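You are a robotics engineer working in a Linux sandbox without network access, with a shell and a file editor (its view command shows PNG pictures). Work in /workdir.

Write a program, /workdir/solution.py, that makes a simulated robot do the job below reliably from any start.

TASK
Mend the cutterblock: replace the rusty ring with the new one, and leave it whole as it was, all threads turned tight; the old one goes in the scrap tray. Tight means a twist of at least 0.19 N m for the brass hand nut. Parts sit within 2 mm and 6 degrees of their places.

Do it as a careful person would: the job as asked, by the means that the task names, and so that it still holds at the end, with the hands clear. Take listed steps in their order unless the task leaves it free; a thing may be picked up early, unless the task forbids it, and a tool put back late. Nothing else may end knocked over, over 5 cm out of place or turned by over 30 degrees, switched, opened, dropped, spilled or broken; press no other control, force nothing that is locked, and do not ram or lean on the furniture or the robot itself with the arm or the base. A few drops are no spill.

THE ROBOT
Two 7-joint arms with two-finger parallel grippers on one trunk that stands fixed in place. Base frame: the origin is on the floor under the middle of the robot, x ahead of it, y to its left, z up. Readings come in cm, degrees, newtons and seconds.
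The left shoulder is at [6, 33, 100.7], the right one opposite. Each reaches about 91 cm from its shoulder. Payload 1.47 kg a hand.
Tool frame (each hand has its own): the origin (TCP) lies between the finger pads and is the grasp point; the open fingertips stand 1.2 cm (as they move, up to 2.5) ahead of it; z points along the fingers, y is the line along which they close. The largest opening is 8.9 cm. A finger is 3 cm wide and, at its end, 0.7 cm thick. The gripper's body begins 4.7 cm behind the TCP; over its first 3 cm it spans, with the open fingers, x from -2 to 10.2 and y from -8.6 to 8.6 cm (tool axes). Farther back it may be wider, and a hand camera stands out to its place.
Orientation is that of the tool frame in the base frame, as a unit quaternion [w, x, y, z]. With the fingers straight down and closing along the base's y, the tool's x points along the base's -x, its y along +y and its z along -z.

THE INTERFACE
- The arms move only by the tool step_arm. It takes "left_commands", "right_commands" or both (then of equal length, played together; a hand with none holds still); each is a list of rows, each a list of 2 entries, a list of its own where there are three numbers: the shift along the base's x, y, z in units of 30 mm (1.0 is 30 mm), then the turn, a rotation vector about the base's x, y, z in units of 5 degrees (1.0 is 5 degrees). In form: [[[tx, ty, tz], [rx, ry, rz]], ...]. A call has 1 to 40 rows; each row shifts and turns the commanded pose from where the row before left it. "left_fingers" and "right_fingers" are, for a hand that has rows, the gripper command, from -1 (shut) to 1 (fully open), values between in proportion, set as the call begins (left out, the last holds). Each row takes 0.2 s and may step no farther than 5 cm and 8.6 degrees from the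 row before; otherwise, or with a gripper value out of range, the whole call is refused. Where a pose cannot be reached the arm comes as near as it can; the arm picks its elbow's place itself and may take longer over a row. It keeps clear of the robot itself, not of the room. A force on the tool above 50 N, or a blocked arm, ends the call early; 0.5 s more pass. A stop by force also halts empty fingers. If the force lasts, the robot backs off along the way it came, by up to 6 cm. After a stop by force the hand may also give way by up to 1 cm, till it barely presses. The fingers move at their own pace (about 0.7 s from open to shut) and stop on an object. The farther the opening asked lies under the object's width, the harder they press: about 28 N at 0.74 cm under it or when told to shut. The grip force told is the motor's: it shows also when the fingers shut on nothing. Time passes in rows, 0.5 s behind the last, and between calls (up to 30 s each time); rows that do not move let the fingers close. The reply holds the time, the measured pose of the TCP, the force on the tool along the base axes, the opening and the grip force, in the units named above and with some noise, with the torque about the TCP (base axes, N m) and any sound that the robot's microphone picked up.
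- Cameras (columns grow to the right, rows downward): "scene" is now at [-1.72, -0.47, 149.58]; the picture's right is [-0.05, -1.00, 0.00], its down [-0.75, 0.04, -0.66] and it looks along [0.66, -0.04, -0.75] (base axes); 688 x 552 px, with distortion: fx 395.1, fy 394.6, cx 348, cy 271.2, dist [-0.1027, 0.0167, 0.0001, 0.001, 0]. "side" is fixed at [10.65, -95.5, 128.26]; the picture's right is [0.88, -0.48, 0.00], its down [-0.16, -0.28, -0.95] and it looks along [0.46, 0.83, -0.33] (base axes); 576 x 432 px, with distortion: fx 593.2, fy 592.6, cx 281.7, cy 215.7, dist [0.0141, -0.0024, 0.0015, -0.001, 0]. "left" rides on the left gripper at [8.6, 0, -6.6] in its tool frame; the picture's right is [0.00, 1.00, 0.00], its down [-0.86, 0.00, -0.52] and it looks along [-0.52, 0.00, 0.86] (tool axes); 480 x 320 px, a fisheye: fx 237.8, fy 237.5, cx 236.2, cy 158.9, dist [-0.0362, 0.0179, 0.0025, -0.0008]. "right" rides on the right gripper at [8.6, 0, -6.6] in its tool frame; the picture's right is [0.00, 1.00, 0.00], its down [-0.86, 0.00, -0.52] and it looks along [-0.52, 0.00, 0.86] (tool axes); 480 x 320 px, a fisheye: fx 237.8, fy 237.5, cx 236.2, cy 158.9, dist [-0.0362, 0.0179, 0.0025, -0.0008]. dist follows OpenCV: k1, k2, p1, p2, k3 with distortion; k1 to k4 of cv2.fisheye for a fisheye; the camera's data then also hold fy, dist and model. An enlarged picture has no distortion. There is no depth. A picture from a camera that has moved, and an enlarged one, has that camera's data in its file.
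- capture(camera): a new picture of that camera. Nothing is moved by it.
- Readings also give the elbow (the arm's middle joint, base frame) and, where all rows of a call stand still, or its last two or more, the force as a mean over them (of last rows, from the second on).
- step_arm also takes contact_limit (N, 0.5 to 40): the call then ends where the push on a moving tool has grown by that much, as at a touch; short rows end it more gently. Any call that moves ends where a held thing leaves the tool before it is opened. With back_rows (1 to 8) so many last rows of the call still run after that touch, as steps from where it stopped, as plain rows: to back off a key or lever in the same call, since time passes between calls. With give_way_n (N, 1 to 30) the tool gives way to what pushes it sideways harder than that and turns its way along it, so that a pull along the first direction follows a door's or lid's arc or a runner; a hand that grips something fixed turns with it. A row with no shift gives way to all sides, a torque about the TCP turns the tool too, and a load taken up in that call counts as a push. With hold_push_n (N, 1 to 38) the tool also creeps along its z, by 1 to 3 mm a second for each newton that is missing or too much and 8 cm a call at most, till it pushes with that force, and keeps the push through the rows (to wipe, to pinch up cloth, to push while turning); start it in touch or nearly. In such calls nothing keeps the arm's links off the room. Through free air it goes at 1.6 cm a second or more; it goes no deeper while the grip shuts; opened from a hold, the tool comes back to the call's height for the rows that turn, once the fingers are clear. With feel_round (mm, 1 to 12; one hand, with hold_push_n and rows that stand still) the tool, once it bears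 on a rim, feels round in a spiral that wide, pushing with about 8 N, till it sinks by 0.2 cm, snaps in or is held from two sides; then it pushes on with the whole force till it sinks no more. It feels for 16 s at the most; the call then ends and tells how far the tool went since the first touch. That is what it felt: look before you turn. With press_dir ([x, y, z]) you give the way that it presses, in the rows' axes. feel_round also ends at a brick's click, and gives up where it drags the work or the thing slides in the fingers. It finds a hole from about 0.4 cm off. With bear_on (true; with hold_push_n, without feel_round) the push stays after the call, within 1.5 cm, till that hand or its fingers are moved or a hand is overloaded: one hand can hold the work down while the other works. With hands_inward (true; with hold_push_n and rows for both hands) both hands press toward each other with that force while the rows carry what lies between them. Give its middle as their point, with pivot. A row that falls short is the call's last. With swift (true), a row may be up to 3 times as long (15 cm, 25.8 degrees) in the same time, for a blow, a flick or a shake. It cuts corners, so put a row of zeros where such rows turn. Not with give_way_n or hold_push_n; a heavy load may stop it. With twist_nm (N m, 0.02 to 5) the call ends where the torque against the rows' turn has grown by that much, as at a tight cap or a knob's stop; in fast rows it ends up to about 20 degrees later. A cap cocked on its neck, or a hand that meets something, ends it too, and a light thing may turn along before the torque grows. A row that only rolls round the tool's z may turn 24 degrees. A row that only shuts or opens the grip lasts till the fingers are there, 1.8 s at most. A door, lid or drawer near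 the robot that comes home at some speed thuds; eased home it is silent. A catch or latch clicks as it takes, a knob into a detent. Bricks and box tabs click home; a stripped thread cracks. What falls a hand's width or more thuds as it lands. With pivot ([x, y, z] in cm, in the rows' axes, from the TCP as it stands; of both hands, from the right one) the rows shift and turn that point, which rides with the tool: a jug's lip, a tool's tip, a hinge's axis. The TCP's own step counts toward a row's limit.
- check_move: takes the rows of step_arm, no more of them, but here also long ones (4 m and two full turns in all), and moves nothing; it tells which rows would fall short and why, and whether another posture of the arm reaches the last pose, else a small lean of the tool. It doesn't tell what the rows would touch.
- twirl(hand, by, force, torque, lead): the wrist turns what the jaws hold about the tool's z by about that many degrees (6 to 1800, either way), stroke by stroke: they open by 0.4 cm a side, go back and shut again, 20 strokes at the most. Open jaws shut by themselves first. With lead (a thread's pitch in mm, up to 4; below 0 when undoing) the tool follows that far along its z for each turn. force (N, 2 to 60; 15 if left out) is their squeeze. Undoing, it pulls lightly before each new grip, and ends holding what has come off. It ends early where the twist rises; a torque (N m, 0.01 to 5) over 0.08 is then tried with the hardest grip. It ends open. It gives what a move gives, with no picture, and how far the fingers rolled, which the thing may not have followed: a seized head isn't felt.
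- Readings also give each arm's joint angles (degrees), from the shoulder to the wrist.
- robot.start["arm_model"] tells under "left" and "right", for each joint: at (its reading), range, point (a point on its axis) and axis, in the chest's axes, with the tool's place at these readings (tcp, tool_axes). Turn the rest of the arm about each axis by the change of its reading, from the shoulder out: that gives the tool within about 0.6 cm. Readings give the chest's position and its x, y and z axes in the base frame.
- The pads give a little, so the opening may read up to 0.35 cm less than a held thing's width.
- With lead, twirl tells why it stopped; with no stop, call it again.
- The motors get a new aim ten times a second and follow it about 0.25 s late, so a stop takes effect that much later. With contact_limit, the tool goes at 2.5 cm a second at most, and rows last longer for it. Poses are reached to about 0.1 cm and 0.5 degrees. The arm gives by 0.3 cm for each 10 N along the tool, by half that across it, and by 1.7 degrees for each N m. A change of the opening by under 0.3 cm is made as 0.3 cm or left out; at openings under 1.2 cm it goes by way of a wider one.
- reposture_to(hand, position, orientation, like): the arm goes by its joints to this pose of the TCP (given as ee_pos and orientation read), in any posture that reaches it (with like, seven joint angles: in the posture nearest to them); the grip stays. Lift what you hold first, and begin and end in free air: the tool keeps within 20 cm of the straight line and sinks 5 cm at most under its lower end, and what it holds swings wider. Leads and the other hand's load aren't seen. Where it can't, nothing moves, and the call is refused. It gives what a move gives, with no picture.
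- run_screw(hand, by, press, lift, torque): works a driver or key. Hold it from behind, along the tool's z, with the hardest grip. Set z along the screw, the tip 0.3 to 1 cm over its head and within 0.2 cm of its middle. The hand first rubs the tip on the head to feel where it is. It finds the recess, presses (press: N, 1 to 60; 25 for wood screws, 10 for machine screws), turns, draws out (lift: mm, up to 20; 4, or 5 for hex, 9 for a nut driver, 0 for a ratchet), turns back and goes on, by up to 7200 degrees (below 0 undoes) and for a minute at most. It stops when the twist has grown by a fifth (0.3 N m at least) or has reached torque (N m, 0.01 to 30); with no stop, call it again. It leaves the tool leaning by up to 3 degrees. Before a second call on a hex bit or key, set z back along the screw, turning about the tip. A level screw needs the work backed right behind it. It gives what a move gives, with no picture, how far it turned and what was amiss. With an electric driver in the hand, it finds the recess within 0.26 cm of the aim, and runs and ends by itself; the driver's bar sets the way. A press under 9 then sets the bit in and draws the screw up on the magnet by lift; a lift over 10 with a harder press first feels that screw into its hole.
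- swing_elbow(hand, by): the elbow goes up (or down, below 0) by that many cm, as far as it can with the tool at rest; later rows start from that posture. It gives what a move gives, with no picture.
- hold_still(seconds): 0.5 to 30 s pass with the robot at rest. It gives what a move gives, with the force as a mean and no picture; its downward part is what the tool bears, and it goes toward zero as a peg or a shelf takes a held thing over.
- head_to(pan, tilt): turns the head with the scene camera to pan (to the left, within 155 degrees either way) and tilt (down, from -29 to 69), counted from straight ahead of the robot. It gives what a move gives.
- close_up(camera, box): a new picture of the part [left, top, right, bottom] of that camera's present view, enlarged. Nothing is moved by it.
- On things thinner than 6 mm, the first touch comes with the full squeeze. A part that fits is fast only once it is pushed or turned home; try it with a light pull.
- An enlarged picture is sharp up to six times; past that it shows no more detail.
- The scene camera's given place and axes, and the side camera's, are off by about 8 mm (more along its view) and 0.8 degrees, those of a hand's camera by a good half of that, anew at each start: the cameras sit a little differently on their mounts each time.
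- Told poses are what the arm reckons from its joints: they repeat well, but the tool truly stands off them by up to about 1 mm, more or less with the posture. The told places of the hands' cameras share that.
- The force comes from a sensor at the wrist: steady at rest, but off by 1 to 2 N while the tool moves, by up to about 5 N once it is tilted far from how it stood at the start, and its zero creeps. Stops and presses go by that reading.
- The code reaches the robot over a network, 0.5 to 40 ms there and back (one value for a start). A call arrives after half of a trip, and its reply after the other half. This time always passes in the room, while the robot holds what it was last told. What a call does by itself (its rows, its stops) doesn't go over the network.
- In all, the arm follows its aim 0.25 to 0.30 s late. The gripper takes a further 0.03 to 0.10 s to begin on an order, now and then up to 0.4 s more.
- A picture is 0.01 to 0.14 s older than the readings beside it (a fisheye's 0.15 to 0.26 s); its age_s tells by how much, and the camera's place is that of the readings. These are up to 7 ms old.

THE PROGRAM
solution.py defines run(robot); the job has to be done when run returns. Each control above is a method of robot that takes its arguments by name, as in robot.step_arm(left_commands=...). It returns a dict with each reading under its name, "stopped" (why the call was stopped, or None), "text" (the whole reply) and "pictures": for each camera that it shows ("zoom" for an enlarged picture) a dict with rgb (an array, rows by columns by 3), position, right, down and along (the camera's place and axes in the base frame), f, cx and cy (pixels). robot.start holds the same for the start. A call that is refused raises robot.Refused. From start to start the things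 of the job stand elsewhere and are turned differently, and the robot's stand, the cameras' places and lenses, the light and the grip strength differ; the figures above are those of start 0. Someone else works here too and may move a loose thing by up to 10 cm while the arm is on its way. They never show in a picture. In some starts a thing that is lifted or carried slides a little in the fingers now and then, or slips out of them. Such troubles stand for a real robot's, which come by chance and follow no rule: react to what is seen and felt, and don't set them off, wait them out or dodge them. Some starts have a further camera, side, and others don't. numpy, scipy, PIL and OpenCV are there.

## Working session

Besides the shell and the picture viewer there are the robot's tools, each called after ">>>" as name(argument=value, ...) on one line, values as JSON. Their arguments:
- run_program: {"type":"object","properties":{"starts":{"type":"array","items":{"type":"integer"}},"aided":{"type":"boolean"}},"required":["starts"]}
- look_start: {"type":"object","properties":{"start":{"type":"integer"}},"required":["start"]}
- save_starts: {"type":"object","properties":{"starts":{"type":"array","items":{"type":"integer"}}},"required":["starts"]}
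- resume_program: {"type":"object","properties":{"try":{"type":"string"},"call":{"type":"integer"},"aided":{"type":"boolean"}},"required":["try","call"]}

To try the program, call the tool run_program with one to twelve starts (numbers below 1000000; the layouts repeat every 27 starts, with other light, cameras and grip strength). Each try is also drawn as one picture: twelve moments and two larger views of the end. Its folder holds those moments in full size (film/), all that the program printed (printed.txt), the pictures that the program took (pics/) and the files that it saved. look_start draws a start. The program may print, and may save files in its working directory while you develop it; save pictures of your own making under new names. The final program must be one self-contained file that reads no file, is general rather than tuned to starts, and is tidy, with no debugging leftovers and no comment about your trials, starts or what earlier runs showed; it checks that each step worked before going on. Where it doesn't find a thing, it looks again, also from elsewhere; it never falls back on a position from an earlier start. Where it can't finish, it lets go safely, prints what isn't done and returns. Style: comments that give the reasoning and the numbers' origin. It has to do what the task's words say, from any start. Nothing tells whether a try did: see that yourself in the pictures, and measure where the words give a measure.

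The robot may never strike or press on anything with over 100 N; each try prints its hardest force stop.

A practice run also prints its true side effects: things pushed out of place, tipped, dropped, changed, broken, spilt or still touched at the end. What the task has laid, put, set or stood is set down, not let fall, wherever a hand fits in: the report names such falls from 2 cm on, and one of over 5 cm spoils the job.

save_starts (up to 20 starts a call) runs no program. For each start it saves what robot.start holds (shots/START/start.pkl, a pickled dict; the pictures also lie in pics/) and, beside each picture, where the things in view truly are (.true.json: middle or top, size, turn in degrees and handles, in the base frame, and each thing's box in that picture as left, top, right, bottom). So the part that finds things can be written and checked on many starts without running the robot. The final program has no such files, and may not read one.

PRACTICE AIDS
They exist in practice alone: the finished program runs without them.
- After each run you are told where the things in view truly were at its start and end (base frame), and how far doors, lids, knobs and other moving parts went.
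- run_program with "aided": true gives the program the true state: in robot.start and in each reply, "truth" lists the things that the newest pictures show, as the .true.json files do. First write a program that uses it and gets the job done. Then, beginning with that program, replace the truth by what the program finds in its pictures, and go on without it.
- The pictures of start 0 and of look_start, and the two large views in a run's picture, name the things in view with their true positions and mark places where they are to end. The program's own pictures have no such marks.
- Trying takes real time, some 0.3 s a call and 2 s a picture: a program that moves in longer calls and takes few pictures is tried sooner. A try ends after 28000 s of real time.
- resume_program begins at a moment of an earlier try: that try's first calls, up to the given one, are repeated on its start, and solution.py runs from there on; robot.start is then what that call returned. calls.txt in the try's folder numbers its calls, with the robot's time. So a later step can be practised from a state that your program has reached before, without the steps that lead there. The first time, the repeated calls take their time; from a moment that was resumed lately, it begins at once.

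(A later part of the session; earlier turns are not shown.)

```bash
cd /workdir && cat src/g_plans.py src/h_looking.py
```

```text
# ---------------------------------------------------------------- planning

MOST_LEAN = 56.0        # beyond this the hand's body comes down on the bench
FINGER_ROOM = 1.3       # the jaws open this much wider than the part
UNDER_TIPS = 0.25       # the fingertips end this far above a part's underside


def grip_lean(grip):
    """The angle from the fingers to a held part's axis: 0 is square from the top face,
    180 square from the underside, and above 0 the camera is on the top face's side."""
    return float(np.degrees(np.arctan2(grip.axis[0], -grip.axis[2])))


class Planner:
    """Chooses grasps, places and ways at which the hand keeps clear of all that is known."""

    def __init__(self, arm, bench):
        self.arm, self.bench = arm, bench

    @staticmethod
    def outline_of_hand(part, grip=None, opened=True):
        """The hand's points round a part; with a grip, also those of the part that it holds."""
        width = 2 * part.shape.radius
        points = hand_points(width + FINGER_ROOM * opened, tips_ahead(width))
        if grip is None:
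            return points
        rim = heading(np.arange(0, 360, 20.0)) * part.shape.radius
        return np.vstack([points, grip.apply(np.vstack([rim - UP * part.shape.below, rim + UP * part.shape.above]))])

    def clearance(self, tool, hand, margin, without=None):
        points = np.vstack([tool.apply(hand), self.arm.underside(tool)])
        return float((points[:, 2] - self.bench.height_under(points, margin, without)).min())

    def clear_above(self, tool, hand, least=0.0):
        """The pose raised till the hand can move sideways there: 1 cm over all within 1.5 cm."""
        return tool.raised(max(least, 1.0 - self.clearance(tool, hand, 1.5)))

    def way(self, end, hand):
        """Corners of the lowest clear way to a pose: up, across and down. None if there is none."""
        start = self.arm.pose
        first, last = self.clear_above(start, hand), self.clear_above(end, hand)
        extras = lattice(*[[0, 3, 6, 9, 12, 15, 19]] * 2)
        for a, b in extras[np.argsort(extras.sum(1), kind="stable")]:
            a, b = first.raised(a), last.raised(b)
            if self.arm.reaches(a, 0) and self.arm.reaches(b, 0) and all(
                    self.arm.reaches(pose, 0) and self.clearance(pose, hand, 1.4) > 0.8
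                    for pose in self.arm.between(a, b, 2.0, 15)):
                return [a, b, end]
        return None

    def can_get_to(self, tool, hover, hand):
        corners = self.arm.reaches(hover) and self.way(hover, hand)
        if not corners:
            return False
        poses = [self.arm.pose]
        for corner in corners + [tool]:
            poses += self.arm.between(poses[-1], corner, 8.0, 20)
        return self.arm.could_play(poses[1:])

    def effort(self, tool):
        """A cost for an awkward pose, or None beyond the arm. It leans best away from its shoulder."""
        lean = 180 - tool.tilt
        if lean > MOST_LEAN or not self.arm.reaches(tool):
            return None
        winding = self.arm.stance(tool)[6]
        if not WINDINGS[0] <= winding <= WINDINGS[1]:
            return None
        inward = (1 - unit(flat(tool.axis)) @ heading(self.arm.azimuth(tool.p))) / 2
        return abs(winding - self.arm.winding) / 40 + 0.3 * lean * inward ** 2

    def grips(self, part, lean):
        """Where a part may sit in the hand at that lean, each with a cost.

        Leaning fingers have a low corner; taking the part nearer to that
        corner keeps it off the bench.
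        """
        shape = part.shape
        on_edge = 45 < part.pose.tilt < 135
        depth = 1.0 if on_edge else min(shape.half, shape.below - UNDER_TIPS)
        low_side = -np.sign(wrap(lean, 180))
        for shift in (0,) if on_edge or low_side == 0 else (0, 0.6, 0.95, 1.25):
            place = [low_side * shift, 0, tips_ahead(2 * shape.radius) - min(depth, 1.55 - shift)]
            yield 5 * shift, Pose(place, turn(SIDE, -lean) @ DOWN)

    def grips_flat(self, part, lean):
        shift = 0 if lean == 0 else 0.6 if lean < 15 else 0.95 if lean < 30 else 1.25
        shape = part.shape
        depth = min(shape.half, shape.below - UNDER_TIPS, 1.55 - shift)
        return Pose([-shift, 0, tips_ahead(2 * shape.radius) - depth], turn(SIDE, -lean) @ DOWN)

    def grasps(self, part, lean):
        """The tool poses that take a part at that lean, best first; those with little room come last."""
        # Start from the level diameter: a part on its edge can be taken only across that.
        level_line = np.cross(part.pose.axis, UP)
        first = bearing_of(level_line @ part.pose.R) - 90 if np.linalg.norm(level_line) > 0.1 else 0
        options = []
        for cost, grip in self.grips(part, lean):
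            for spin in first + np.arange(0, 360, 10):
                tool = part.pose.spun(spin) @ grip.inverse()
                effort = self.effort(tool)
                if effort is not None:
                    options.append((cost + effort + part.shape.awkward(spin), tool))
        tools = [tool for _, tool in sorted(options, key=lambda option: option[0])]
        hand = self.outline_of_hand(part)
        return (tool for margin in (0.8, 0.25) for tool in tools if self.clearance(tool, hand, margin, part) > 0.13)

    def grasp(self, part, wanted, either_face):
        """The tool pose to take a part in, as near to the wanted lean as can be, and the pose over it."""
        # The camera looks at the grasp point under 45 degrees and has to see one of the faces.
        leans = [lean for lean in range(-175, 185, 5) if abs(np.cos(np.radians(lean - 45))) > 0.4]
        hand = self.outline_of_hand(part)
        for lean in sorted(leans, key=lambda lean: abs(wrap(lean - wanted - 1, 180 if either_face else 360))):
            for tool in islice(self.grasps(part, lean), 8):
                hover = self.clear_above(tool, hand, 3.5)
                if self.can_get_to(tool, hover, hand):
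                    return tool, hover
        raise Trouble("no way to take hold of the " + part.name)

    def placings(self, part, grip, spot, rests):
        """Tool poses that set a held part down on the spot, with its axis at one of the given tilts."""
        hand = self.outline_of_hand(part)
        options = []
        for rest, winding in lattice(rests, np.arange(0, 360, 15)):
            upright = self.arm.posed(spot, winding) @ grip
            axis = unit(flat(upright.axis)) if rest == 90 else UP * np.cos(np.radians(rest))
            pose = Pose(spot + UP * part.height_when_resting(axis), upright.aligned(axis).R)
            tool = pose @ grip.inverse()
            effort = self.effort(tool)
            if effort is not None:
                # A part on its edge should face sideways: the arm can lean to both sides of it.
                options.append((rest + effort + 20 * abs(axis @ heading(self.arm.azimuth(spot))), tool))
        tools = [tool for _, tool in sorted(options, key=lambda option: option[0])]
        return (tool for tool in tools if self.clearance(tool, hand, 0.5) > 0.05)

    def spots(self, room_wanted):
        """Free places on the bench, best first: roomy, near the stand and in easy reach."""
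        room = self.bench.room()
        reach = apart(CELLS, self.arm.shoulder)
        # The hand reaches straight down to 71 cm; a thing that is shifted a little should stay within that.
        merit = (np.minimum(room, room_wanted) - 0.12 * apart(CELLS, self.bench.stand.p)
                 - 0.5 * np.maximum(reach - 62, 0))
        good = (room > 6) & (reach > 48) & (reach < 69)
        return at_height(CELLS[good][best_apart(CELLS[good], merit[good], 6, 6)], self.bench.z)

# ---------------------------------------------------------------- moving about and looking

GOOD_FIT = 0.55         # the right pose of a part scores 0.7 to 1, a wrong one up to about 0.5
UPRIGHT = np.eye(3)[None]
# Axes about 20 degrees apart, for a part that leans on something or stands on its edge.
ASKEW = np.array([turn(heading(a), tilt) for tilt in (18, 36, 54, 72, 90)
                  for a in np.linspace(0, 360 if tilt < 90 else 180, int(8 + tilt / 9), endpoint=False)])


class Worker:
    """The left arm with its camera: moves clear of things, and finds them."""

    def __init__(self, robot):
        self.robot = robot
        self.arm = Arm(robot, "left")
        self.eye = Eye(robot, self.arm)
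        self.bench = Bench()
        self.plan = Planner(self.arm, self.bench)
        self.held = None        # the part in the jaws,
        self.grip = None        # and its pose in the tool frame

    def hand(self):
        if self.held:
            return self.plan.outline_of_hand(self.held, self.grip, opened=False)
        return hand_points(self.arm.width, tips_ahead(self.arm.width))

    def jaws_hold(self, part):
        """The pads give, and flutes and gullets make a part narrower, by up to 0.3 cm."""
        return -0.4 < self.arm.width - 2 * part.shape.radius < 0.25

    def check_hold(self):
        if self.held and not self.jaws_hold(self.held):
            part, self.held = self.held, None
            part.last_seen = self.arm.pose.p
            raise Trouble("the " + part.name + " slipped out of the fingers")

    def go(self, *corners, **options):
        try:
            self.arm.go(*corners, **options)
        finally:
            self.check_hold()

    def feel(self, end, **options):
        touched = self.arm.feel(end, **options)
        self.check_hold()
        return touched

    def travel(self, end, opening=None):
        hand = self.hand()
        if opening is not None:
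            hand = np.vstack([hand, hand_points(opening, tips_ahead(opening))])
        corners = self.plan.way(end, hand)
        if corners is None:
            raise Trouble("there is no clear way for the hand")
        self.go(*corners, opening=opening)

    def overlook(self, point, winding):
        """A pose from which the camera has the point in the middle of its picture, or as nearly as it reaches.

        A load is kept lower, in case it slips.
        """
        height = self.bench.z + (19 if self.held else 27)
        # The camera is 8.6 cm behind the TCP and 6.6 above; its free view centres 22 degrees from the vertical.
        ahead = 0.4 * (height + 6.6 - point[2]) - 8.6
        offset = flat(point - ahead * heading(self.arm.azimuth(point) + winding) - self.arm.shoulder)
        offset *= np.clip(np.linalg.norm(offset), 45, 64) / np.linalg.norm(offset)
        return self.arm.posed(at_height(self.arm.shoulder + offset, height), winding)

    def sweep(self, places):
        """Wide views: first of the given places, to which the caller may add, then of the whole bench."""
        everywhere = [self.bench.stand.p + (x, y, 0) for x, y in
                      ((-5, 0), (-8, -18), (8, -18), (-8, -38), (5, 0), (-8, 18), (8, 18), (-5, 36))]
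        windings = [50, 310] if self.arm.winding < 180 else [310, 50]
        for n in range(len(everywhere) + 3):
            if places or everywhere:
                view_from = self.overlook((places or everywhere).pop(0), windings[n % 2])
                self.travel(self.plan.clear_above(view_from, self.hand()), None if self.held else FULLY_OPEN)
                yield self.eye.wide(self.bench, loaded=bool(self.held))

    def on_spindle(self, point):
        return apart(point, self.bench.stand.p) < 1.5

    def seat(self, part):
        """The height of a part's origin when it sits on the base."""
        base = self.bench.base
        return base.pose.p[2] + base.shape.half + part.shape.below

    def blockers(self, part, point):
        if self.on_spindle(point):
            return self.bench.spindle()
        return self.bench.column() + [other.solid for other in self.bench.lying(part)]

    def accept(self, part, view, pose, quality):
        """Takes a fitted pose as the part's, if it is good, has the part's colour and is no other part's."""
        twin = any(other.shape is part.shape and np.linalg.norm(other.pose.p - pose.p) < 1
                   for other in self.bench.lying(part))
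        if quality < GOOD_FIT or twin or not part.has_its_colour(view, pose):
            return False
        # One picture tells distance only by size. Most parts rest squarely on
        # something known, and that tells it better, if the edges agree.
        axis = min((UP, -UP, unit(flat(pose.axis) + 1e-6)), key=lambda a: angle_between(a, pose.axis))
        in_tray = self.bench.tray is not None and self.bench.outside_tray(pose.p) < 0
        height = (self.seat(part) if self.on_spindle(pose.p)
                  else self.bench.z + TRAY_FLOOR * in_tray + part.height_when_resting(axis))
        sight = pose.p - view.camera.p
        if abs(height - pose.p[2]) < 0.017 * np.linalg.norm(sight) and angle_between(axis, pose.axis) < 8:
            resting = Pose(pose.p + sight * (height - pose.p[2]) / sight[2], pose.aligned(axis).R)
            blockers = self.blockers(part, pose.p)
            if axis[2]:
                resting = refine([view], part.shape, resting, ON_A_PLANE, blockers, (0.07, 0.05))
            if score([view], part.shape, resting, blockers) > quality - 0.08:
                pose = resting
        part.pose, part.last_seen = pose, pose.p
        return True

    def inspect(self, part):
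        """A close look at a part from where the hand is; True if it is about where it was."""
        view = self.eye.close(part.pose.p, part.shape.radius + 1.2)
        places, step = around(view, part.pose.p, 1.1, (-0.5, 0, 0.5))
        found = fit([view], part.shape, places, step, part.pose.R[None], ANYHOW, self.blockers(part, part.pose.p),
                    either_face=not self.on_spindle(part.pose.p) and part.shape is not BEARING)
        return self.accept(part, view, *found)

    def examine(self, part, place):
        """An enlarged look at a patch on the bench; True if it is the part, lying any way up."""
        view = self.eye.close(place, 5)
        blockers = self.blockers(part, place)
        places, step = around(view, place, 2.4, (-0.5, 0.8))
        found = fit([view], part.shape, places, step, UPRIGHT, ANYHOW, blockers, either_face=True)
        if found[1] < 0.8:
            places, step = around(view, place, 2.1, (1.0,))
            found = max(found, fit([view], part.shape, places, step, ASKEW, ANYHOW, blockers, either_face=True),
                        key=lambda f: f[1])
        return self.accept(part, view, *found)

    def over_stack(self):
        return self.arm.posed(self.bench.stand.p + UP * (NUT_TOP + 4), np.clip(self.arm.winding, *WINDINGS))

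    def find_on_spindle(self, part):
        """Looks for a part at all heights on the spindle: it may have fallen back onto it."""
        self.travel(self.plan.clear_above(self.over_stack(), self.hand()), FULLY_OPEN)
        heights = np.arange(self.seat(part), self.bench.z + SPINDLE_TOP + 1.5, 0.25)
        view = self.eye.close([at_height(self.bench.stand.p, z) for z in heights[[0, -1]]], part.shape.radius + 0.5)
        places = flat(self.bench.stand.p) + lattice(span(0.3, 0.15), span(0.3, 0.15), heights)
        axes = np.vstack([UPRIGHT, ASKEW[:10]])
        pose, quality = fit([view], part.shape, places, 0.2, axes, ANYHOW, self.bench.spindle(), either_face=True)
        return pose.p[2] > heights[0] - 0.5 and self.accept(part, view, pose, quality)

    def find(self, part):
        """Looks for a part that is not where it was: there first, then all over the bench."""
        part.pose = None
        if apart(part.last_seen, self.bench.stand.p) < 4 and self.find_on_spindle(part):
            return
        for view in self.sweep([at_height(part.last_seen, self.bench.z)]):
            def unlikely(place):
                taken = any(apart(place, other.pose.p) < 1.5 for other in self.bench.lying())
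                return apart(place, part.last_seen) + 40 * taken

            if any(self.examine(part, place) for place in sorted(self.bench.likely_parts(view), key=unlikely)[:3]):
                return
        if not self.find_on_spindle(part):
            raise Stuck("the " + part.name + " is nowhere to be seen on the bench")

    def sight_tray(self, view):
        """Fits the tray in a wide view; gives the places that want a better look, or None on success."""
        patches = list(self.bench.likely_trays(view)[:1])
        for place in patches:
            pose, quality = fit_box(view, TRAY, place, 2.4, self.bench.column())
            corners = pose.apply(lattice([-1, 1], [-1, 1], [1]) * np.r_[TRAY_HALF - 1, TRAY_TOP])
            if quality > 0.8 and view.shows(corners).all():
                self.bench.tray = pose
                return None
        return patches

    def find_tray(self, places):
        for view in self.sweep(places):
            glimpsed = self.sight_tray(view)
            if glimpsed is None:
                return
            places += glimpsed
        raise Stuck("the scrap tray is nowhere to be seen")

    def withdraw(self):
        """Takes the hand up and back to the left, clear of the bench and of the head's view."""
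        return self.arm.posed(self.arm.shoulder + (42, 4, 5), 180)

    def survey(self):
        """Finds the stand, the tray and the new ring; gives the nut and the new ring."""
        right = Arm(self.robot, "right")
        aside = right.shoulder + (22, -9, 7) - right.pose.p     # there it hides nothing and is out of the way
        count = int(np.linalg.norm(aside) / 4.5) + 1
        right.play([right.pose.shifted(aside * (n + 1) / count) for n in range(count)])
        # A posture with the elbow straight over the arm and every joint far from its ends.
        ready = self.withdraw()
        self.arm.read(self.robot.reposture_to(
            hand="left", position=list(ready.p), like=[-5, 5, 0, 90, 0, 85, 0],
            orientation=list(np.roll(Rotation.from_matrix(ready.R).as_quat(), 1))))
        for pan in (5, 30, -20):
            self.robot.head_to(pan=pan, tilt=47)
            scene = View(self.robot.capture(camera="scene")["pictures"]["scene"])
            scene.learn_bench(lattice(np.arange(55, 85), np.arange(-30, 30), [self.bench.z]))
            for place in self.bench.likely_stands(scene)[:2]:
                nut = self.measure_stand(scene, place)
                if nut:
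                    return nut, self.take_stock(scene)
        raise Stuck("the cutterblock is nowhere to be seen")

    def measure_stand(self, scene, place):
        """Looks at the nut from four sides and touches it: that gives its place and the camera's on the hand."""
        bench, arm = self.bench, self.arm
        nut = Part("nut", NUT, [BRASS], level(place + UP * (NUT_TOP - NUT.half)))
        bench.stand, bench.base = level(place), nut
        bench.note(scene)
        sightings = []
        for winding in (50, 60, 180, 300):
            first = not sightings
            self.go(self.overlook(nut.pose.p, winding) if first else arm.posed(nut.pose.p + UP * 4.6, winding),
                    opening=FULLY_OPEN)
            if first:
                wide = self.eye.wide(bench)
            # The head camera's errors come to 4 cm at this distance, the hand camera's to 1.
            view = self.eye.close(nut.pose.p, 7 if first else 3.6)
            places, step = around(view, nut.pose.p, *((5.4, range(-3, 4)) if first else (2.0, (-0.7, 0, 0.7))))
            nut.pose, quality = fit([view], NUT, places, step, UPRIGHT, LEVEL)
            if quality < GOOD_FIT or not nut.has_its_colour(view, nut.pose):
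                return None
            sightings.append((view, nut.pose))
        top = calibrate(sightings)[1].p + UP * NUT.half
        above = arm.posed(top + UP * (tips_ahead(0) + 1.3), arm.winding)
        self.go(above, opening=0)
        touched = arm.feel(above.raised(-3), step=0.15)
        top[2] = arm.pose.p[2] - tips_ahead(0)
        self.go(above)
        for view, _ in sightings:
            view.correct(None)
        mount, nut.pose = calibrate(sightings, top[2] - NUT.half)
        if not touched or min(score([view], NUT, nut.pose) for view, _ in sightings) < GOOD_FIT:
            return None
        self.eye.mount, bench.z = mount, top[2] - NUT_TOP
        wide.correct(mount)
        bench.stand = level(at_height(nut.pose.p, bench.z))
        bench.stand = level(bench.stand.p, fit_box(wide, PLATE, bench.stand.p, 0, bench.column())[0].yaw)
        # Now that the stand's place is known, the head's picture can be laid over the map more truly.
        scene.camera = scene.camera.shifted(bench.stand.p - place)
        bench.bare[:] = False
        bench.note(scene)
        bench.note(wide)
        return nut

    def take_stock(self, scene):
        """Finds the tray and the new ring, before anything is taken apart."""
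        bench = self.bench
        self.find_tray(list(bench.likely_trays(scene)[:1]))
        new = Part("new ring", RING, [GREY])
        patches = list(bench.likely_parts(scene)) or [bench.stand.p - 10 * OUT]
        new.last_seen = min(patches, key=lambda place: apart(place, (bench.stand.p + bench.tray.p) / 2))
        self.find(new)
        bench.parts.append(new)
        return new
```

```bash
cd /workdir && cat src/i_job.py dev/wrapper.py dev/build.py dev/views.py dev/lib.py
```

```text
# ---------------------------------------------------------------- the job

STROKE = WINDINGS[1] - WINDINGS[0]
TIGHT = 0.30            # N m: well over the 0.19 asked, and about what the nut had before


class Job(Worker):
    """Takes the cutterblock apart down to the rusty ring and builds it up again."""

    def __init__(self, robot):
        super().__init__(robot)
        self.to_do = ["take the cutterblock apart", "put the rusty ring in the scrap tray",
                      "put the new ring and the other parts on", "tighten the nut"]

    def persist(self, step, *arguments):
        """Repeats a step after a trouble; each step starts from whatever state it finds."""
        for _ in range(8):
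            try:
                return step(*arguments)
            except Trouble as trouble:
                print("Trying again:", trouble)
                self.back_off()
        raise Stuck("the same step failed again and again")

    def back_off(self):
        """Draws the hand straight up into free air; empty jaws open first."""
        if not self.held and self.arm.width < FULLY_OPEN - 1:
            self.arm.grip(self.arm.width + FINGER_ROOM if self.arm.width > 3 else 5.5)
        try:
            self.feel(self.plan.clear_above(self.arm.pose, self.hand()), step=0.4, limit=12)
        except Trouble as trouble:
            print("While backing off,", trouble)

    def clasp(self, part):
        """Shuts the jaws on a part that is between them."""
        self.arm.grip(0)
        if not self.jaws_hold(part):
            self.arm.grip(2 * part.shape.radius + FINGER_ROOM)
            raise Trouble("the jaws didn't close on the " + part.name)

    def take_up(self, part, pose):
        """Notes that the jaws have the part, which was at that pose; they centre it between them."""
        self.grip = self.arm.pose.inverse() @ pose
        self.grip.p[1] = 0
        self.held, part.pose = part, None

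    def release(self):
        part, self.held = self.held, None
        part.pose = self.arm.pose @ self.grip
        part.last_seen = part.pose.p
        self.arm.grip(2 * part.shape.radius + FINGER_ROOM)
        self.go(self.plan.clear_above(self.arm.pose, self.hand(), 3.5))

    def reach_round(self, part, lean=0, either_face=False):
        """Brings the open jaws round a part, after a last look from just over it."""
        opening = 2 * part.shape.radius + FINGER_ROOM
        for _ in range(5):
            if part.pose is None:
                self.find(part)
            tool, hover = self.plan.grasp(part, lean, either_face)
            self.travel(hover, opening)
            if not self.inspect(part):
                self.lose(part)
                continue
            tool, hover = self.plan.grasp(part, lean, either_face)
            if apart(hover.p, self.arm.pose.p) < 1.5 and hover.angle_to(self.arm.pose) < 25:
                self.go(hover)
                if self.feel(tool, step=0.4, limit=6):
                    raise Trouble("the fingers met something at the " + part.name)
                return
        raise Trouble("the " + part.name + " doesn't stay in sight")

    def lose(self, part):
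        """A part isn't where it should be; if that was on the spindle, the stand may have been moved."""
        was_on_stand = self.on_spindle(part.pose.p)
        part.pose = None

    def pick(self, part, lean=0, either_face=False):
        self.reach_round(part, lean, either_face)
        self.clasp(part)
        self.take_up(part, part.pose)
        self.lift_clear()

    def lift_clear(self):
        # A ring's weight and its rubbing on the spindle come to about 5 N.
        if self.feel(self.plan.clear_above(self.arm.pose, self.hand(), 2.0), step=0.5, limit=12):
            part = self.held
            self.feel(self.arm.pose.raised(-0.3))
            self.release()
            raise Trouble("the " + part.name + " caught on something")

    def measure_grip(self, view=None):
        """Sees how the part sits in the jaws: it may have slid or tipped between the pads."""
        shape, tool = self.held.shape, self.arm.pose
        view = view or self.eye.close((tool @ self.grip).p, shape.radius + 1)
        places = tool.apply(self.grip.p + lattice(span(1.2, 0.15), [0], span(0.9, 0.15)))
        axes = np.array([tool.R @ turn(SIDE, a) @ self.grip.R for a in span(30, 6)])
        pose, quality = fit([view], shape, places, 0.15, axes, ANYHOW)
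        if quality > GOOD_FIT:
            self.grip = tool.inverse() @ pose
        return quality > GOOD_FIT

    def lower_onto(self, tool):
        """Lowers the held part till it touches, about at that tool pose, and lets go."""
        early = self.feel(tool.raised(0.7), step=0.4, limit=5)
        if early and self.arm.pose.p[2] > tool.p[2] + 1.0:
            raise Trouble("something is in the way under the " + self.held.name)
        if not early and not self.feel(tool.raised(-1.2), limit=5):
            raise Trouble("there is nothing under the " + self.held.name)
        self.release()

    def set_down(self, rests=(0,)):
        """Sets the held part down on a free place, as nearly upright as its grip allows."""
        part = self.held
        square = abs(grip_lean(self.grip)) < 15
        for rest in rests:
            for spot in self.plan.spots(9 if square else 15):
                for tool in islice(self.plan.placings(part, self.grip, spot, [rest]), 4):
                    hover = self.plan.clear_above(tool, self.hand(), 6)
                    if self.plan.can_get_to(tool, hover, self.hand()):
                        self.travel(hover)
                        self.eye.wide(self.bench, loaded=True)
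                        if self.bench.room()[cell_of(spot)] < 4.5:
                            raise Trouble("the place for the " + part.name + " is no longer free")
                        return self.lower_onto(tool)
        raise Trouble("there is no place for the " + part.name)

    def park(self, part):
        """Takes a part off the spindle and lays it aside. One that fell onto the bench may stay there."""
        if not self.held:
            if part.pose is None:
                self.find(part)
            if not self.on_spindle(part.pose.p) and self.bench.outside_tray(part.pose.p) > 0:
                return
            self.pick(part, either_face=True)
        self.set_down((0, 180, 90))

    def fetch(self, part, lean=0, either_face=False):
        """Gets a part into the hand at that lean, by setting it down and taking it anew as often as needed.

        One that lies far off is brought nearer. One that lies upside down is
        stood on its edge, and from there laid on its underside.
        """
        for _ in range(5):
            if not self.held:
                self.pick(part, lean, either_face)
            if abs(wrap(grip_lean(self.grip) - lean, 180 if either_face else 360)) < 8:
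                return
            self.measure_grip()
            self.set_down((0, 180, 90) if either_face else (0, 90, 180))
        raise Trouble("the " + part.name + " can't be held as needed")

    def round_nut(self, nut, winding):
        """Rolls the open jaws to the start of a stroke, sees how high the nut is by now and grips it."""
        if apart(self.arm.pose.p, nut.pose.p) > 0.5 or self.arm.pose.p[2] > nut.pose.p[2] + 2.3:
            self.reach_round(nut)
        self.arm.grip(2 * NUT.radius + FINGER_ROOM)
        self.arm.roll(winding - self.arm.winding)
        if not self.inspect(nut):
            raise Trouble("the nut isn't between the jaws")
        self.go(self.arm.posed(nut.pose.p + UP * (tips_ahead(2 * NUT.radius) - NUT.half), winding))
        self.clasp(nut)

    def thread_holds(self):
        """A light pull: a nut on its thread stops the hand, a free one comes along."""
        start = self.arm.pose
        return self.arm.feel(start.raised(0.7), limit=6) and self.arm.pose.p[2] < start.p[2] + 0.4

    def unscrew(self, nut):
        for _ in range(14):
            self.round_nut(nut, WINDINGS[0])
            grip = self.arm.pose.inverse() @ nut.pose
            self.arm.roll(STROKE, rise=STROKE / 360 * PITCH)
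            nut.pose = self.arm.pose @ grip
            # Off its thread the nut would only balance on the tip, so it is tried before each new grip.
            if nut.pose.p[2] > self.nut_height + THREAD - 0.3 and not self.thread_holds():
                self.take_up(nut, self.arm.pose @ grip)
                return
        raise Stuck("the nut doesn't come off")

    def is_rusty(self, ring):
        self.travel(self.plan.clear_above(self.over_stack(), self.hand()), FULLY_OPEN)
        view = self.eye.close(ring.pose.p, RING.radius + 1)
        return ring.shares(view, ring.pose)[[RUST, RED]].sum() > 0.4

    def uncover(self, part, name, shape, colours):
        """The part is about to come off: the one beneath it becomes the base."""
        height = part.pose.p[2] - part.shape.below - shape.half
        self.bench.base = Part(name, shape, colours, level(at_height(self.bench.stand.p, height)))
        self.bench.parts.append(part)
        return self.bench.base

    def dismantle(self, nut):
        """Lays the parts aside down to the rusty ring; gives them, from the top, and that ring."""
        self.nut_height = nut.pose.p[2]
        part = self.uncover(nut, "bearing", BEARING, [RED, RUST])
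        part.pose = part.pose.raised(-0.1)      # the nut's foot is that much longer than it looks
        self.persist(self.unscrew, nut)
        self.persist(self.park, nut)
        removed = [nut]
        # The leaflet's order: nut, bearing, collar, then the six rings.
        for beneath in [("collar", COLLAR, [GREY])] + [("ring", RING, [GREY])] * 6:
            rusty = part.shape is RING and self.persist(self.is_rusty, part)
            following = self.uncover(part, *beneath)
            if rusty:
                part.name, part.colours = "rusty ring", [RUST, RED]
                return removed, part
            self.persist(self.park, part)
            removed.append(part)
            part = following
        raise Stuck("no ring is rusty")

    def in_tray(self, ring):
        return self.bench.outside_tray(ring.pose.p) < -RING.radius and ring.pose.p[2] < self.bench.z + 1.7

    def tray_placings(self, ring, grip):
        return self.plan.placings(ring, grip, self.bench.tray.p + UP * TRAY_FLOOR, [0, 180])

    def scrap(self, ring):
        if not self.held:
            self.find_tray([self.bench.tray.p])
            if ring.pose is None:
                self.find(ring)
            if self.in_tray(ring):
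                return
        # A far tray is reached only by a leaning hand, and the ring has to be taken with that lean.
        if not self.held or not any(self.tray_placings(ring, self.grip)):
            lean = next((lean for lean in range(0, 56, 5) if any(
                self.arm.reaches(tool.raised(6), 1.5)
                for tool in self.tray_placings(ring, self.plan.grips_flat(ring, lean)))), None)
            if lean is None:
                raise Stuck("the scrap tray is out of reach")
            self.fetch(ring, lean, either_face=True)
        self.measure_grip()
        for tool in islice(self.tray_placings(ring, self.grip), 8):
            hover = self.plan.clear_above(tool, self.hand(), 4.5)
            if self.plan.can_get_to(tool, hover, self.hand()):
                break
        else:
            self.set_down((0, 180, 90))
            raise Trouble("the rusty ring can't be laid in the tray with this grip")
        self.travel(hover)
        view = self.eye.wide(self.bench, loaded=True)
        tray = self.bench.tray
        if score([view], TRAY, refine([view], TRAY, tray, ON_A_PLANE, (), (0.4, 0.2))) < 0.6:
            self.find_tray([tray.p])
            raise Trouble("the scrap tray has been moved")
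        self.lower_onto(tool)
        if not self.inspect(ring):
            ring.pose = None
        if ring.pose is None or not self.in_tray(ring):
            raise Trouble("the rusty ring doesn't lie in the tray")

    def measure_base(self, view):
        """Sees the part that the held one is to sit on, past the held one."""
        base, held = self.bench.base, self.held.shape
        blockers = self.bench.spindle() + [(self.arm.pose @ self.grip, held.radius + 0.05, -held.below, held.above)]
        places, step = around(view, base.pose.p, 0.7)
        pose, quality = fit([view], base.shape, places, step, base.pose.R[None], ON_A_PLANE, blockers)
        if quality < GOOD_FIT:
            raise Trouble("the " + base.name + " isn't seen on the spindle")
        base.pose = pose
        self.bench.stand = Pose(at_height(pose.p, self.bench.z), self.bench.stand.R)

    def over_seat(self, part):
        """The tool pose that holds the part level over the spindle, turned to the dogs beneath."""
        place = self.bench.stand.p + UP * (SPINDLE_TOP + part.shape.below + 1.1)
        if part.shape in (RING, COLLAR):
            yaws = self.bench.base.pose.yaw - (SLOT_ANGLE if part.shape is RING else 0) + np.array([0, 180])
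            tools = [level(place, yaw) @ self.grip.inverse() for yaw in yaws]
            return min(tools, key=lambda tool: abs(self.arm.stance(tool)[6] - 180))
        winding = WINDINGS[1] if part.shape is NUT else np.clip(self.arm.winding, *WINDINGS)
        return Pose(place, (self.arm.posed(place, winding) @ self.grip).aligned(UP).R) @ self.grip.inverse()

    def line_up(self, part):
        """Holds the part over the spindle and corrects by pictures that show both."""
        self.travel(self.over_seat(part))
        for _ in range(4):
            view = self.eye.close([(self.arm.pose @ self.grip).p, self.bench.base.pose.p], RING.radius + 0.3)
            seen = self.measure_grip(view)
            nominal = self.plan.grips_flat(part, 0)
            if not seen or abs(grip_lean(self.grip)) > 8 or np.linalg.norm(self.grip.p - nominal.p) > 0.7:
                self.set_down((0, 90, 180))
                raise Trouble("the " + part.name + " has slid in the fingers")
            self.measure_base(view)
            before, tool = self.arm.pose, self.over_seat(part)
            self.go(tool)
            if np.linalg.norm(tool.p - before.p) < 0.3 and tool.angle_to(before) < 4:
                return tool
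        raise Trouble("the " + part.name + " can't be lined up with the spindle")

    def is_seated(self, part):
        return (part.pose is not None and self.on_spindle(part.pose.p) and part.pose.tilt < 4
                and abs(part.pose.p[2] - self.seat(part)) < DOG_HEIGHT / 2)

    def put_on(self, part):
        if not self.held and part.pose is None:
            self.find(part)
        if not self.is_seated(part):
            self.fetch(part)
            tool = self.line_up(part)
            seated = tool.raised(self.seat(part) - (tool @ self.grip).p[2])
            if not self.feel(seated.raised(0.8), step=0.25, limit=6):
                self.feel(seated.raised(-0.4), limit=6)
            if self.arm.pose.p[2] > seated.p[2] + DOG_HEIGHT / 2:
                raise Trouble("the " + part.name + " stops short of its seat")
            self.release()
            if not self.inspect(part):
                part.pose = None
            if not self.is_seated(part):
                raise Trouble("the " + part.name + " doesn't sit on its seat")
        self.bench.parts.remove(part)
        self.bench.base = part

    def start_thread(self, nut):
        self.fetch(nut)
        tool = self.line_up(nut)
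        if not self.feel(tool.raised(-2.0), limit=5):
            raise Trouble("the nut doesn't meet the spindle")
        self.arm.roll(WINDINGS[0] - self.arm.winding, hold_push_n=4)
        self.check_hold()
        pose = self.arm.pose @ self.grip
        if not self.thread_holds():
            raise Trouble("the nut didn't take the thread")
        self.held, nut.pose = None, level(pose.p)

    def tighten(self, nut):
        for _ in range(14):
            self.round_nut(nut, WINDINGS[1])
            grip, idle = self.arm.pose.inverse() @ nut.pose, self.arm.torque[2]
            # Fast rows overrun a stop by 20 degrees, so the last 0.7 mm are turned slowly.
            fast = np.clip((nut.pose.p[2] - self.nut_height - 0.07) / PITCH * 360, 0, STROKE)
            free = all(self.arm.roll(-degrees, rate, -degrees / 360 * PITCH, twist_nm=0.1)
                       for degrees, rate in ((fast, 24), (STROKE - fast, 8)) if degrees > 1)
            while not free and abs(self.arm.torque[2] - idle) < TIGHT and self.arm.winding > WINDINGS[0] - 10:
                self.arm.roll(-3)
            nut.pose = self.arm.pose @ grip
            if abs(self.arm.torque[2] - idle) >= TIGHT:
                self.take_up(nut, nut.pose)
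                self.release()
                if not self.inspect(nut) or abs(nut.pose.p[2] - self.nut_height) > DOG_HEIGHT / 2:
                    raise Stuck("the nut is tight before it is down in its place")
                return
        raise Stuck("the nut doesn't get tight")

    def do(self):
        nut, new = self.persist(self.survey)
        removed, rusty = self.dismantle(nut)
        self.to_do.pop(0)
        self.persist(self.scrap, rusty)
        self.to_do.pop(0)
        for part in [new] + removed[:0:-1]:
            self.persist(self.put_on, part)
        self.persist(self.start_thread, nut)
        self.to_do.pop(0)
        self.persist(self.tighten, nut)
        self.to_do.pop(0)
        self.travel(self.withdraw())


def run(robot):
    job = Job(robot)
    try:
        job.do()
    except Stuck as problem:
        print("Stopped:", problem, "- not done:", "; ".join(job.to_do))

# ================= development wrapper =================
import time as _time, pickle as _pickle, traceback as _tb, builtins as _bi, base64 as _b64, zlib as _zl
_LOG=open('log.txt','w'); _S=dict(n=0,t=0,truth=None,pic=None,fits=[],job=None,cpu=0,notes=[])
np.set_printoptions(precision=2,suppress=True,linewidth=250)
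def log(*a): _bi.print(*a,file=_LOG); _LOG.flush()
def print(*a): log('!!!!',*a); _S['notes'].append('[%d %.0fs] '%(_S['n'],_S['t'])+' '.join(str(x) for x in a))
class _Robot:
    def __init__(s,r): s.r=r; s.start=r.start; s.Refused=r.Refused
    def __getattr__(s,name):
        f=getattr(s.r,name)
        def call(**k):
            _S['n']+=1
            try: rep=f(**k)
            except s.r.Refused as e:
                log(_S['n'],name,'REFUSED',e); raise
            _S['t']=rep.get('time_s',_S['t'])
            if rep.get('truth') and rep.get('pictures'): _S['truth']=rep['truth']
            if name in('capture','close_up'):
                _S['pic']=_S['n']; log('   #%d'%_S['n'],name,k.get('camera'),np.round(k.get('box',[])))
            elif name=='check_move':
                if 'would fall short' in ' '.join(rep): log('   #%d check_move SHORT'%_S['n'],rep['text'][:200].replace('\n',' | '))
            elif name!='hold_still' and 'left_ee_pos' in rep:
                o={a:(round(b,2) if isinstance(b,float) else b) for a,b in k.items() if 'commands' not in a and a not in('position','orientation','like','hand')}
                log('   #%d %.0fs'%(_S['n'],_S['t']),name if name!='step_arm' else len(k.get('left_commands',[])),o or '',rep['left_ee_pos'],'F',rep['left_ft_force'],'T',rep['left_wrist_torque'],'w',rep['left_gripper_width'],'J',[int(j) for j in rep['left_joint angles']],('STOP '+rep['stopped']) if rep['stopped'] else '',*[(a,b) for a,b in rep.items() if 'sound' in a or 'heard' in a or 'microphone' in a])
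            return rep
        return call
_NAMES={id(RING):'ring',id(COLLAR):'collar',id(BEARING):'bearing',id(NUT):'nut'}
def _true(shape,pose):
    n=_NAMES[id(shape)]; T=[t for t in _S['truth'] or [] if 'centre' in t and t['name'].split()[-1]==n]
    if not T: return None
    off=pose.axis*{'ring':0.2,'nut':-0.25}.get(n,0)
    t=min(T,key=lambda t:np.linalg.norm(t['centre']-off-pose.p))
    return t,pose.p+off-t['centre'],wrap(pose.yaw+(SLOT_ANGLE if n=='ring' else 0)-t['yaw'],shape.period or 1e-3)
_fit=fit; _View=View.__init__
def _vinit(s,p,c=None): _View(s,p,c); s.number=_S['pic']
View.__init__=_vinit
def fit(views,shape,places,step,axes,doubt,blockers=(),either_face=False):
    t0=_time.process_time(); pose,q=_fit(views,shape,places,step,axes,doubt,blockers,either_face); tr=_true(shape,pose); who=_tb.extract_stack()[-2].name
    log('      fit',who,_NAMES[id(shape)],'q %.2f'%q,pose.p,'yaw %.1f tilt %.1f'%(pose.yaw,pose.tilt),*(('| err',tr[1],'yaw %.1f'%tr[2],'true tilt',tr[0]['tilt'],tr[0]['name']) if tr else ()),'(%.1fs)'%(_time.process_time()-t0))
    v=views[-1]; tool=_S['job'].arm.pose
    _S['fits'].append(dict(pic=v.number,data={k:x for k,x in v.data.items() if k!='rgb'},camera=(v.camera.p,v.camera.R),shape=_NAMES[id(shape)],pose=(pose.p,pose.R),q=q,who=who,truth=tr and tr[0],tool=(tool.p,tool.R),tone=v.bench_tone,blockers=[((b[0].p,b[0].R),)+tuple(b[1:]) for b in blockers]))
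    return pose,q
_fit_box=fit_box
def fit_box(view,shape,centre,reach,blockers=()):
    pose,q=_fit_box(view,shape,centre,reach,blockers); log('      fit_box q %.2f'%q,pose.p,'yaw %.0f'%pose.yaw,[(t.get('top'),t['yaw']) for t in _S['truth'] or [] if 'tray' in t['name'] and 'top' in t] if shape is TRAY else 'plate'); return pose,q
def _trace(cls,name):
    f=getattr(cls,name)
    def g(s,*a,**k):
        log(name.upper(),*[x.name if isinstance(x,Part) else x for x in a if isinstance(x,(Part,int,float,tuple))],'(cpu %.0f)'%_time.process_time())
        return f(s,*a,**k)
    setattr(cls,name,g)
for _n in 'survey find find_tray unscrew park pick set_down scrap put_on line_up start_thread tighten back_off'.split():
    if hasattr(Job,_n): _trace(Job,_n)
def _dump(job):
    sh={id(RING):'RING',id(COLLAR):'COLLAR',id(BEARING):'BEARING',id(NUT):'NUT'}
    import io
    class P(_pickle.Pickler):
        def persistent_id(s,o):
            if id(o) in sh: return sh[id(o)]
            if isinstance(o,_Robot): return 'robot'
            if isinstance(o,type) and globals().get(o.__name__) is o and o.__module__==Job.__module__: return o.__name__
    b=io.BytesIO(); lens=job.eye.lens; keep=lens.log; lens.log=None; rgb=lens.rgb; lens.rgb=lens.data['rgb']=np.zeros_like(rgb)
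    P(b,2).dump(job); lens.log=keep; return _zl.compress(b.getvalue())
def _undump(blob,robot):
    import io
    class U(_pickle.Unpickler):
        def persistent_load(s,i): return robot if i=='robot' else globals()[i]
    return U(io.BytesIO(_zl.decompress(blob))).load()
_persist=Job.persist
def _p(s,step,*a):
    s.args=a; open('state_%03d.bin'%_S['n'],'wb').write(_dump(s)); log('== state',_S['n']); return _persist(s,step,*a)
Job.persist=_p
_init=Job.__init__
def _i(s,r): _init(s,r); _S['job']=s
Job.__init__=_i
_run=run
def run(robot):
    t0=_time.time(); r=_Robot(robot)
    try:
        if 'STATE' in globals():
            _S['n']=STATE_CALL; job=_S['job']=_undump(_b64.b64decode(STATE),r); job.arm.rest(); experiment(job)
        elif 'experiment' in globals(): experiment(Job(r))
        else: _run(r)
    except Exception:
        log(_tb.format_exc()); _S['notes'].append(_tb.format_exc()[-500:])
    _pickle.dump(_S['fits'],open('fits.pkl','wb'))
    for n in _S['notes']: _bi.print(n[:500])
    _bi.print('calls',_S['n'],'robot %.0f s real %.0f s cpu %.0f s'%(_S['t'],_time.time()-t0,_time.process_time()),'left:',_S['job'].to_do)
"""build.py [final] | [experiment.py [run call]]"""
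import glob,sys,base64
s=''.join(open(f).read()+('' if i==-1 else '\n') for i,f in enumerate(sorted(glob.glob('/workdir/src/[a-z]_*.py'))))
import re
s=re.sub(r'\n{4,}','\n\n\n',s).rstrip()+'\n'
s=re.sub(r'\n+# -------','\n\n\n# -------',s)
a=sys.argv[1:]
if a!=['final']:
    s+=open('/workdir/dev/wrapper.py').read()
    if a: s+='\n'+open(a[0]).read()
    if len(a)>1: s+='\nSTATE_CALL=%d\nSTATE=%r\n'%(int(a[2]),base64.b64encode(open('/workdir/runs/%s/state_%03d.bin'%(a[1],int(a[2])),'rb').read()))
open('/workdir/solution.py','w').write(s); compile(s,'solution.py','exec'); print(len(s.splitlines()),'lines')
"""views.py run [pic numbers...] : the program's pictures with the fitted outlines"""
import sys,os,json
exec(open('/workdir/dev/lib.py').read())
SH=dict(ring=RING,collar=COLLAR,bearing=BEARING,nut=NUT)
def fits(run): return pickle.load(open(f'/workdir/runs/{run}/fits.pkl','rb'))
def picfile(run,n): return glob.glob(f'/workdir/runs/{run}/pics/{n:03d}_*.png')[0]
def view_of(run,f):
    v=View(dict(f['data'],rgb=np.array(Image.open(picfile(run,f['pic'])).convert('RGB')))); v.camera=Pose(*f['camera']); v.bench_tone=f['tone']; return v
def blockers_of(f): return [(Pose(*b[0]),)+b[1:] for b in f['blockers']]
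if __name__=='__main__':
    run=sys.argv[1]; F=fits(run); ims=[]
    nums=[int(a) for a in sys.argv[2:]] or sorted({f['pic'] for f in F})
    for n in nums:
        fs=[f for f in F if f['pic']==n]
        if fs:
            im=draw(view_of(run,fs[0]),[(SH[f['shape']],Pose(*f['pose']),blockers_of(f)) for f in fs],1,1.2)
            t='%d '%n+' '.join('%s %.2f'%(f['shape'],f['q']) for f in fs)
        else: im=np.array(Image.open(picfile(run,n)).convert('RGB')); t=str(n)
        k=min(1,(480 if len(nums)<=12 else 320)/max(im.shape[:2])); ims.append(text(cv2.resize(im,None,fx=k,fy=k,interpolation=cv2.INTER_AREA),t))
    sheet(ims,'/tmp/a.png',min(len(ims),4 if len(nums)<=12 else 6))
import glob,pickle
for _f in sorted(glob.glob('/workdir/src/[a-z]_*.py')): exec(compile(open(_f).read(),_f,'exec'),globals())
from PIL import Image
def draw(view,items,scale=1,gain=1.3):
    im=np.clip(view.rgb*gain,0,255).astype(np.uint8); im=cv2.resize(im,None,fx=scale,fy=scale,interpolation=cv2.INTER_CUBIC)
    for it in items:
        shape,pose=it[:2]; bl=it[2] if len(it)>2 else ()
        uv,n,w=(a[0] for a in outline(view,shape,pose.p[None],pose.R[None],bl))
        for p,ww in zip(uv,w):
            if ww>0: cv2.circle(im,(int(((p[0]+.5)*scale-.5)*16),int(((p[1]+.5)*scale-.5)*16)),16,(0,255,255),-1,cv2.LINE_AA,4)
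    return im
def sheet(ims,out,cols=4):
    H=max(i.shape[0] for i in ims);W=max(i.shape[1] for i in ims); rows=-(-len(ims)//cols)
    M=np.zeros((H*rows,W*cols,3),np.uint8)
    for k,i in enumerate(ims): M[k//cols*H:k//cols*H+i.shape[0],k%cols*W:k%cols*W+i.shape[1]]=i
    Image.fromarray(M).save(out)
def text(im,t,y=14):
    cv2.putText(im,t,(3,y),cv2.FONT_HERSHEY_SIMPLEX,0.45,(255,255,0),1,cv2.LINE_AA); return im
def load(run,name):
    return pickle.load(open(f'/workdir/runs/{run}/{name}.pkl','rb'))
np.set_printoptions(precision=2,suppress=True,linewidth=200)
```

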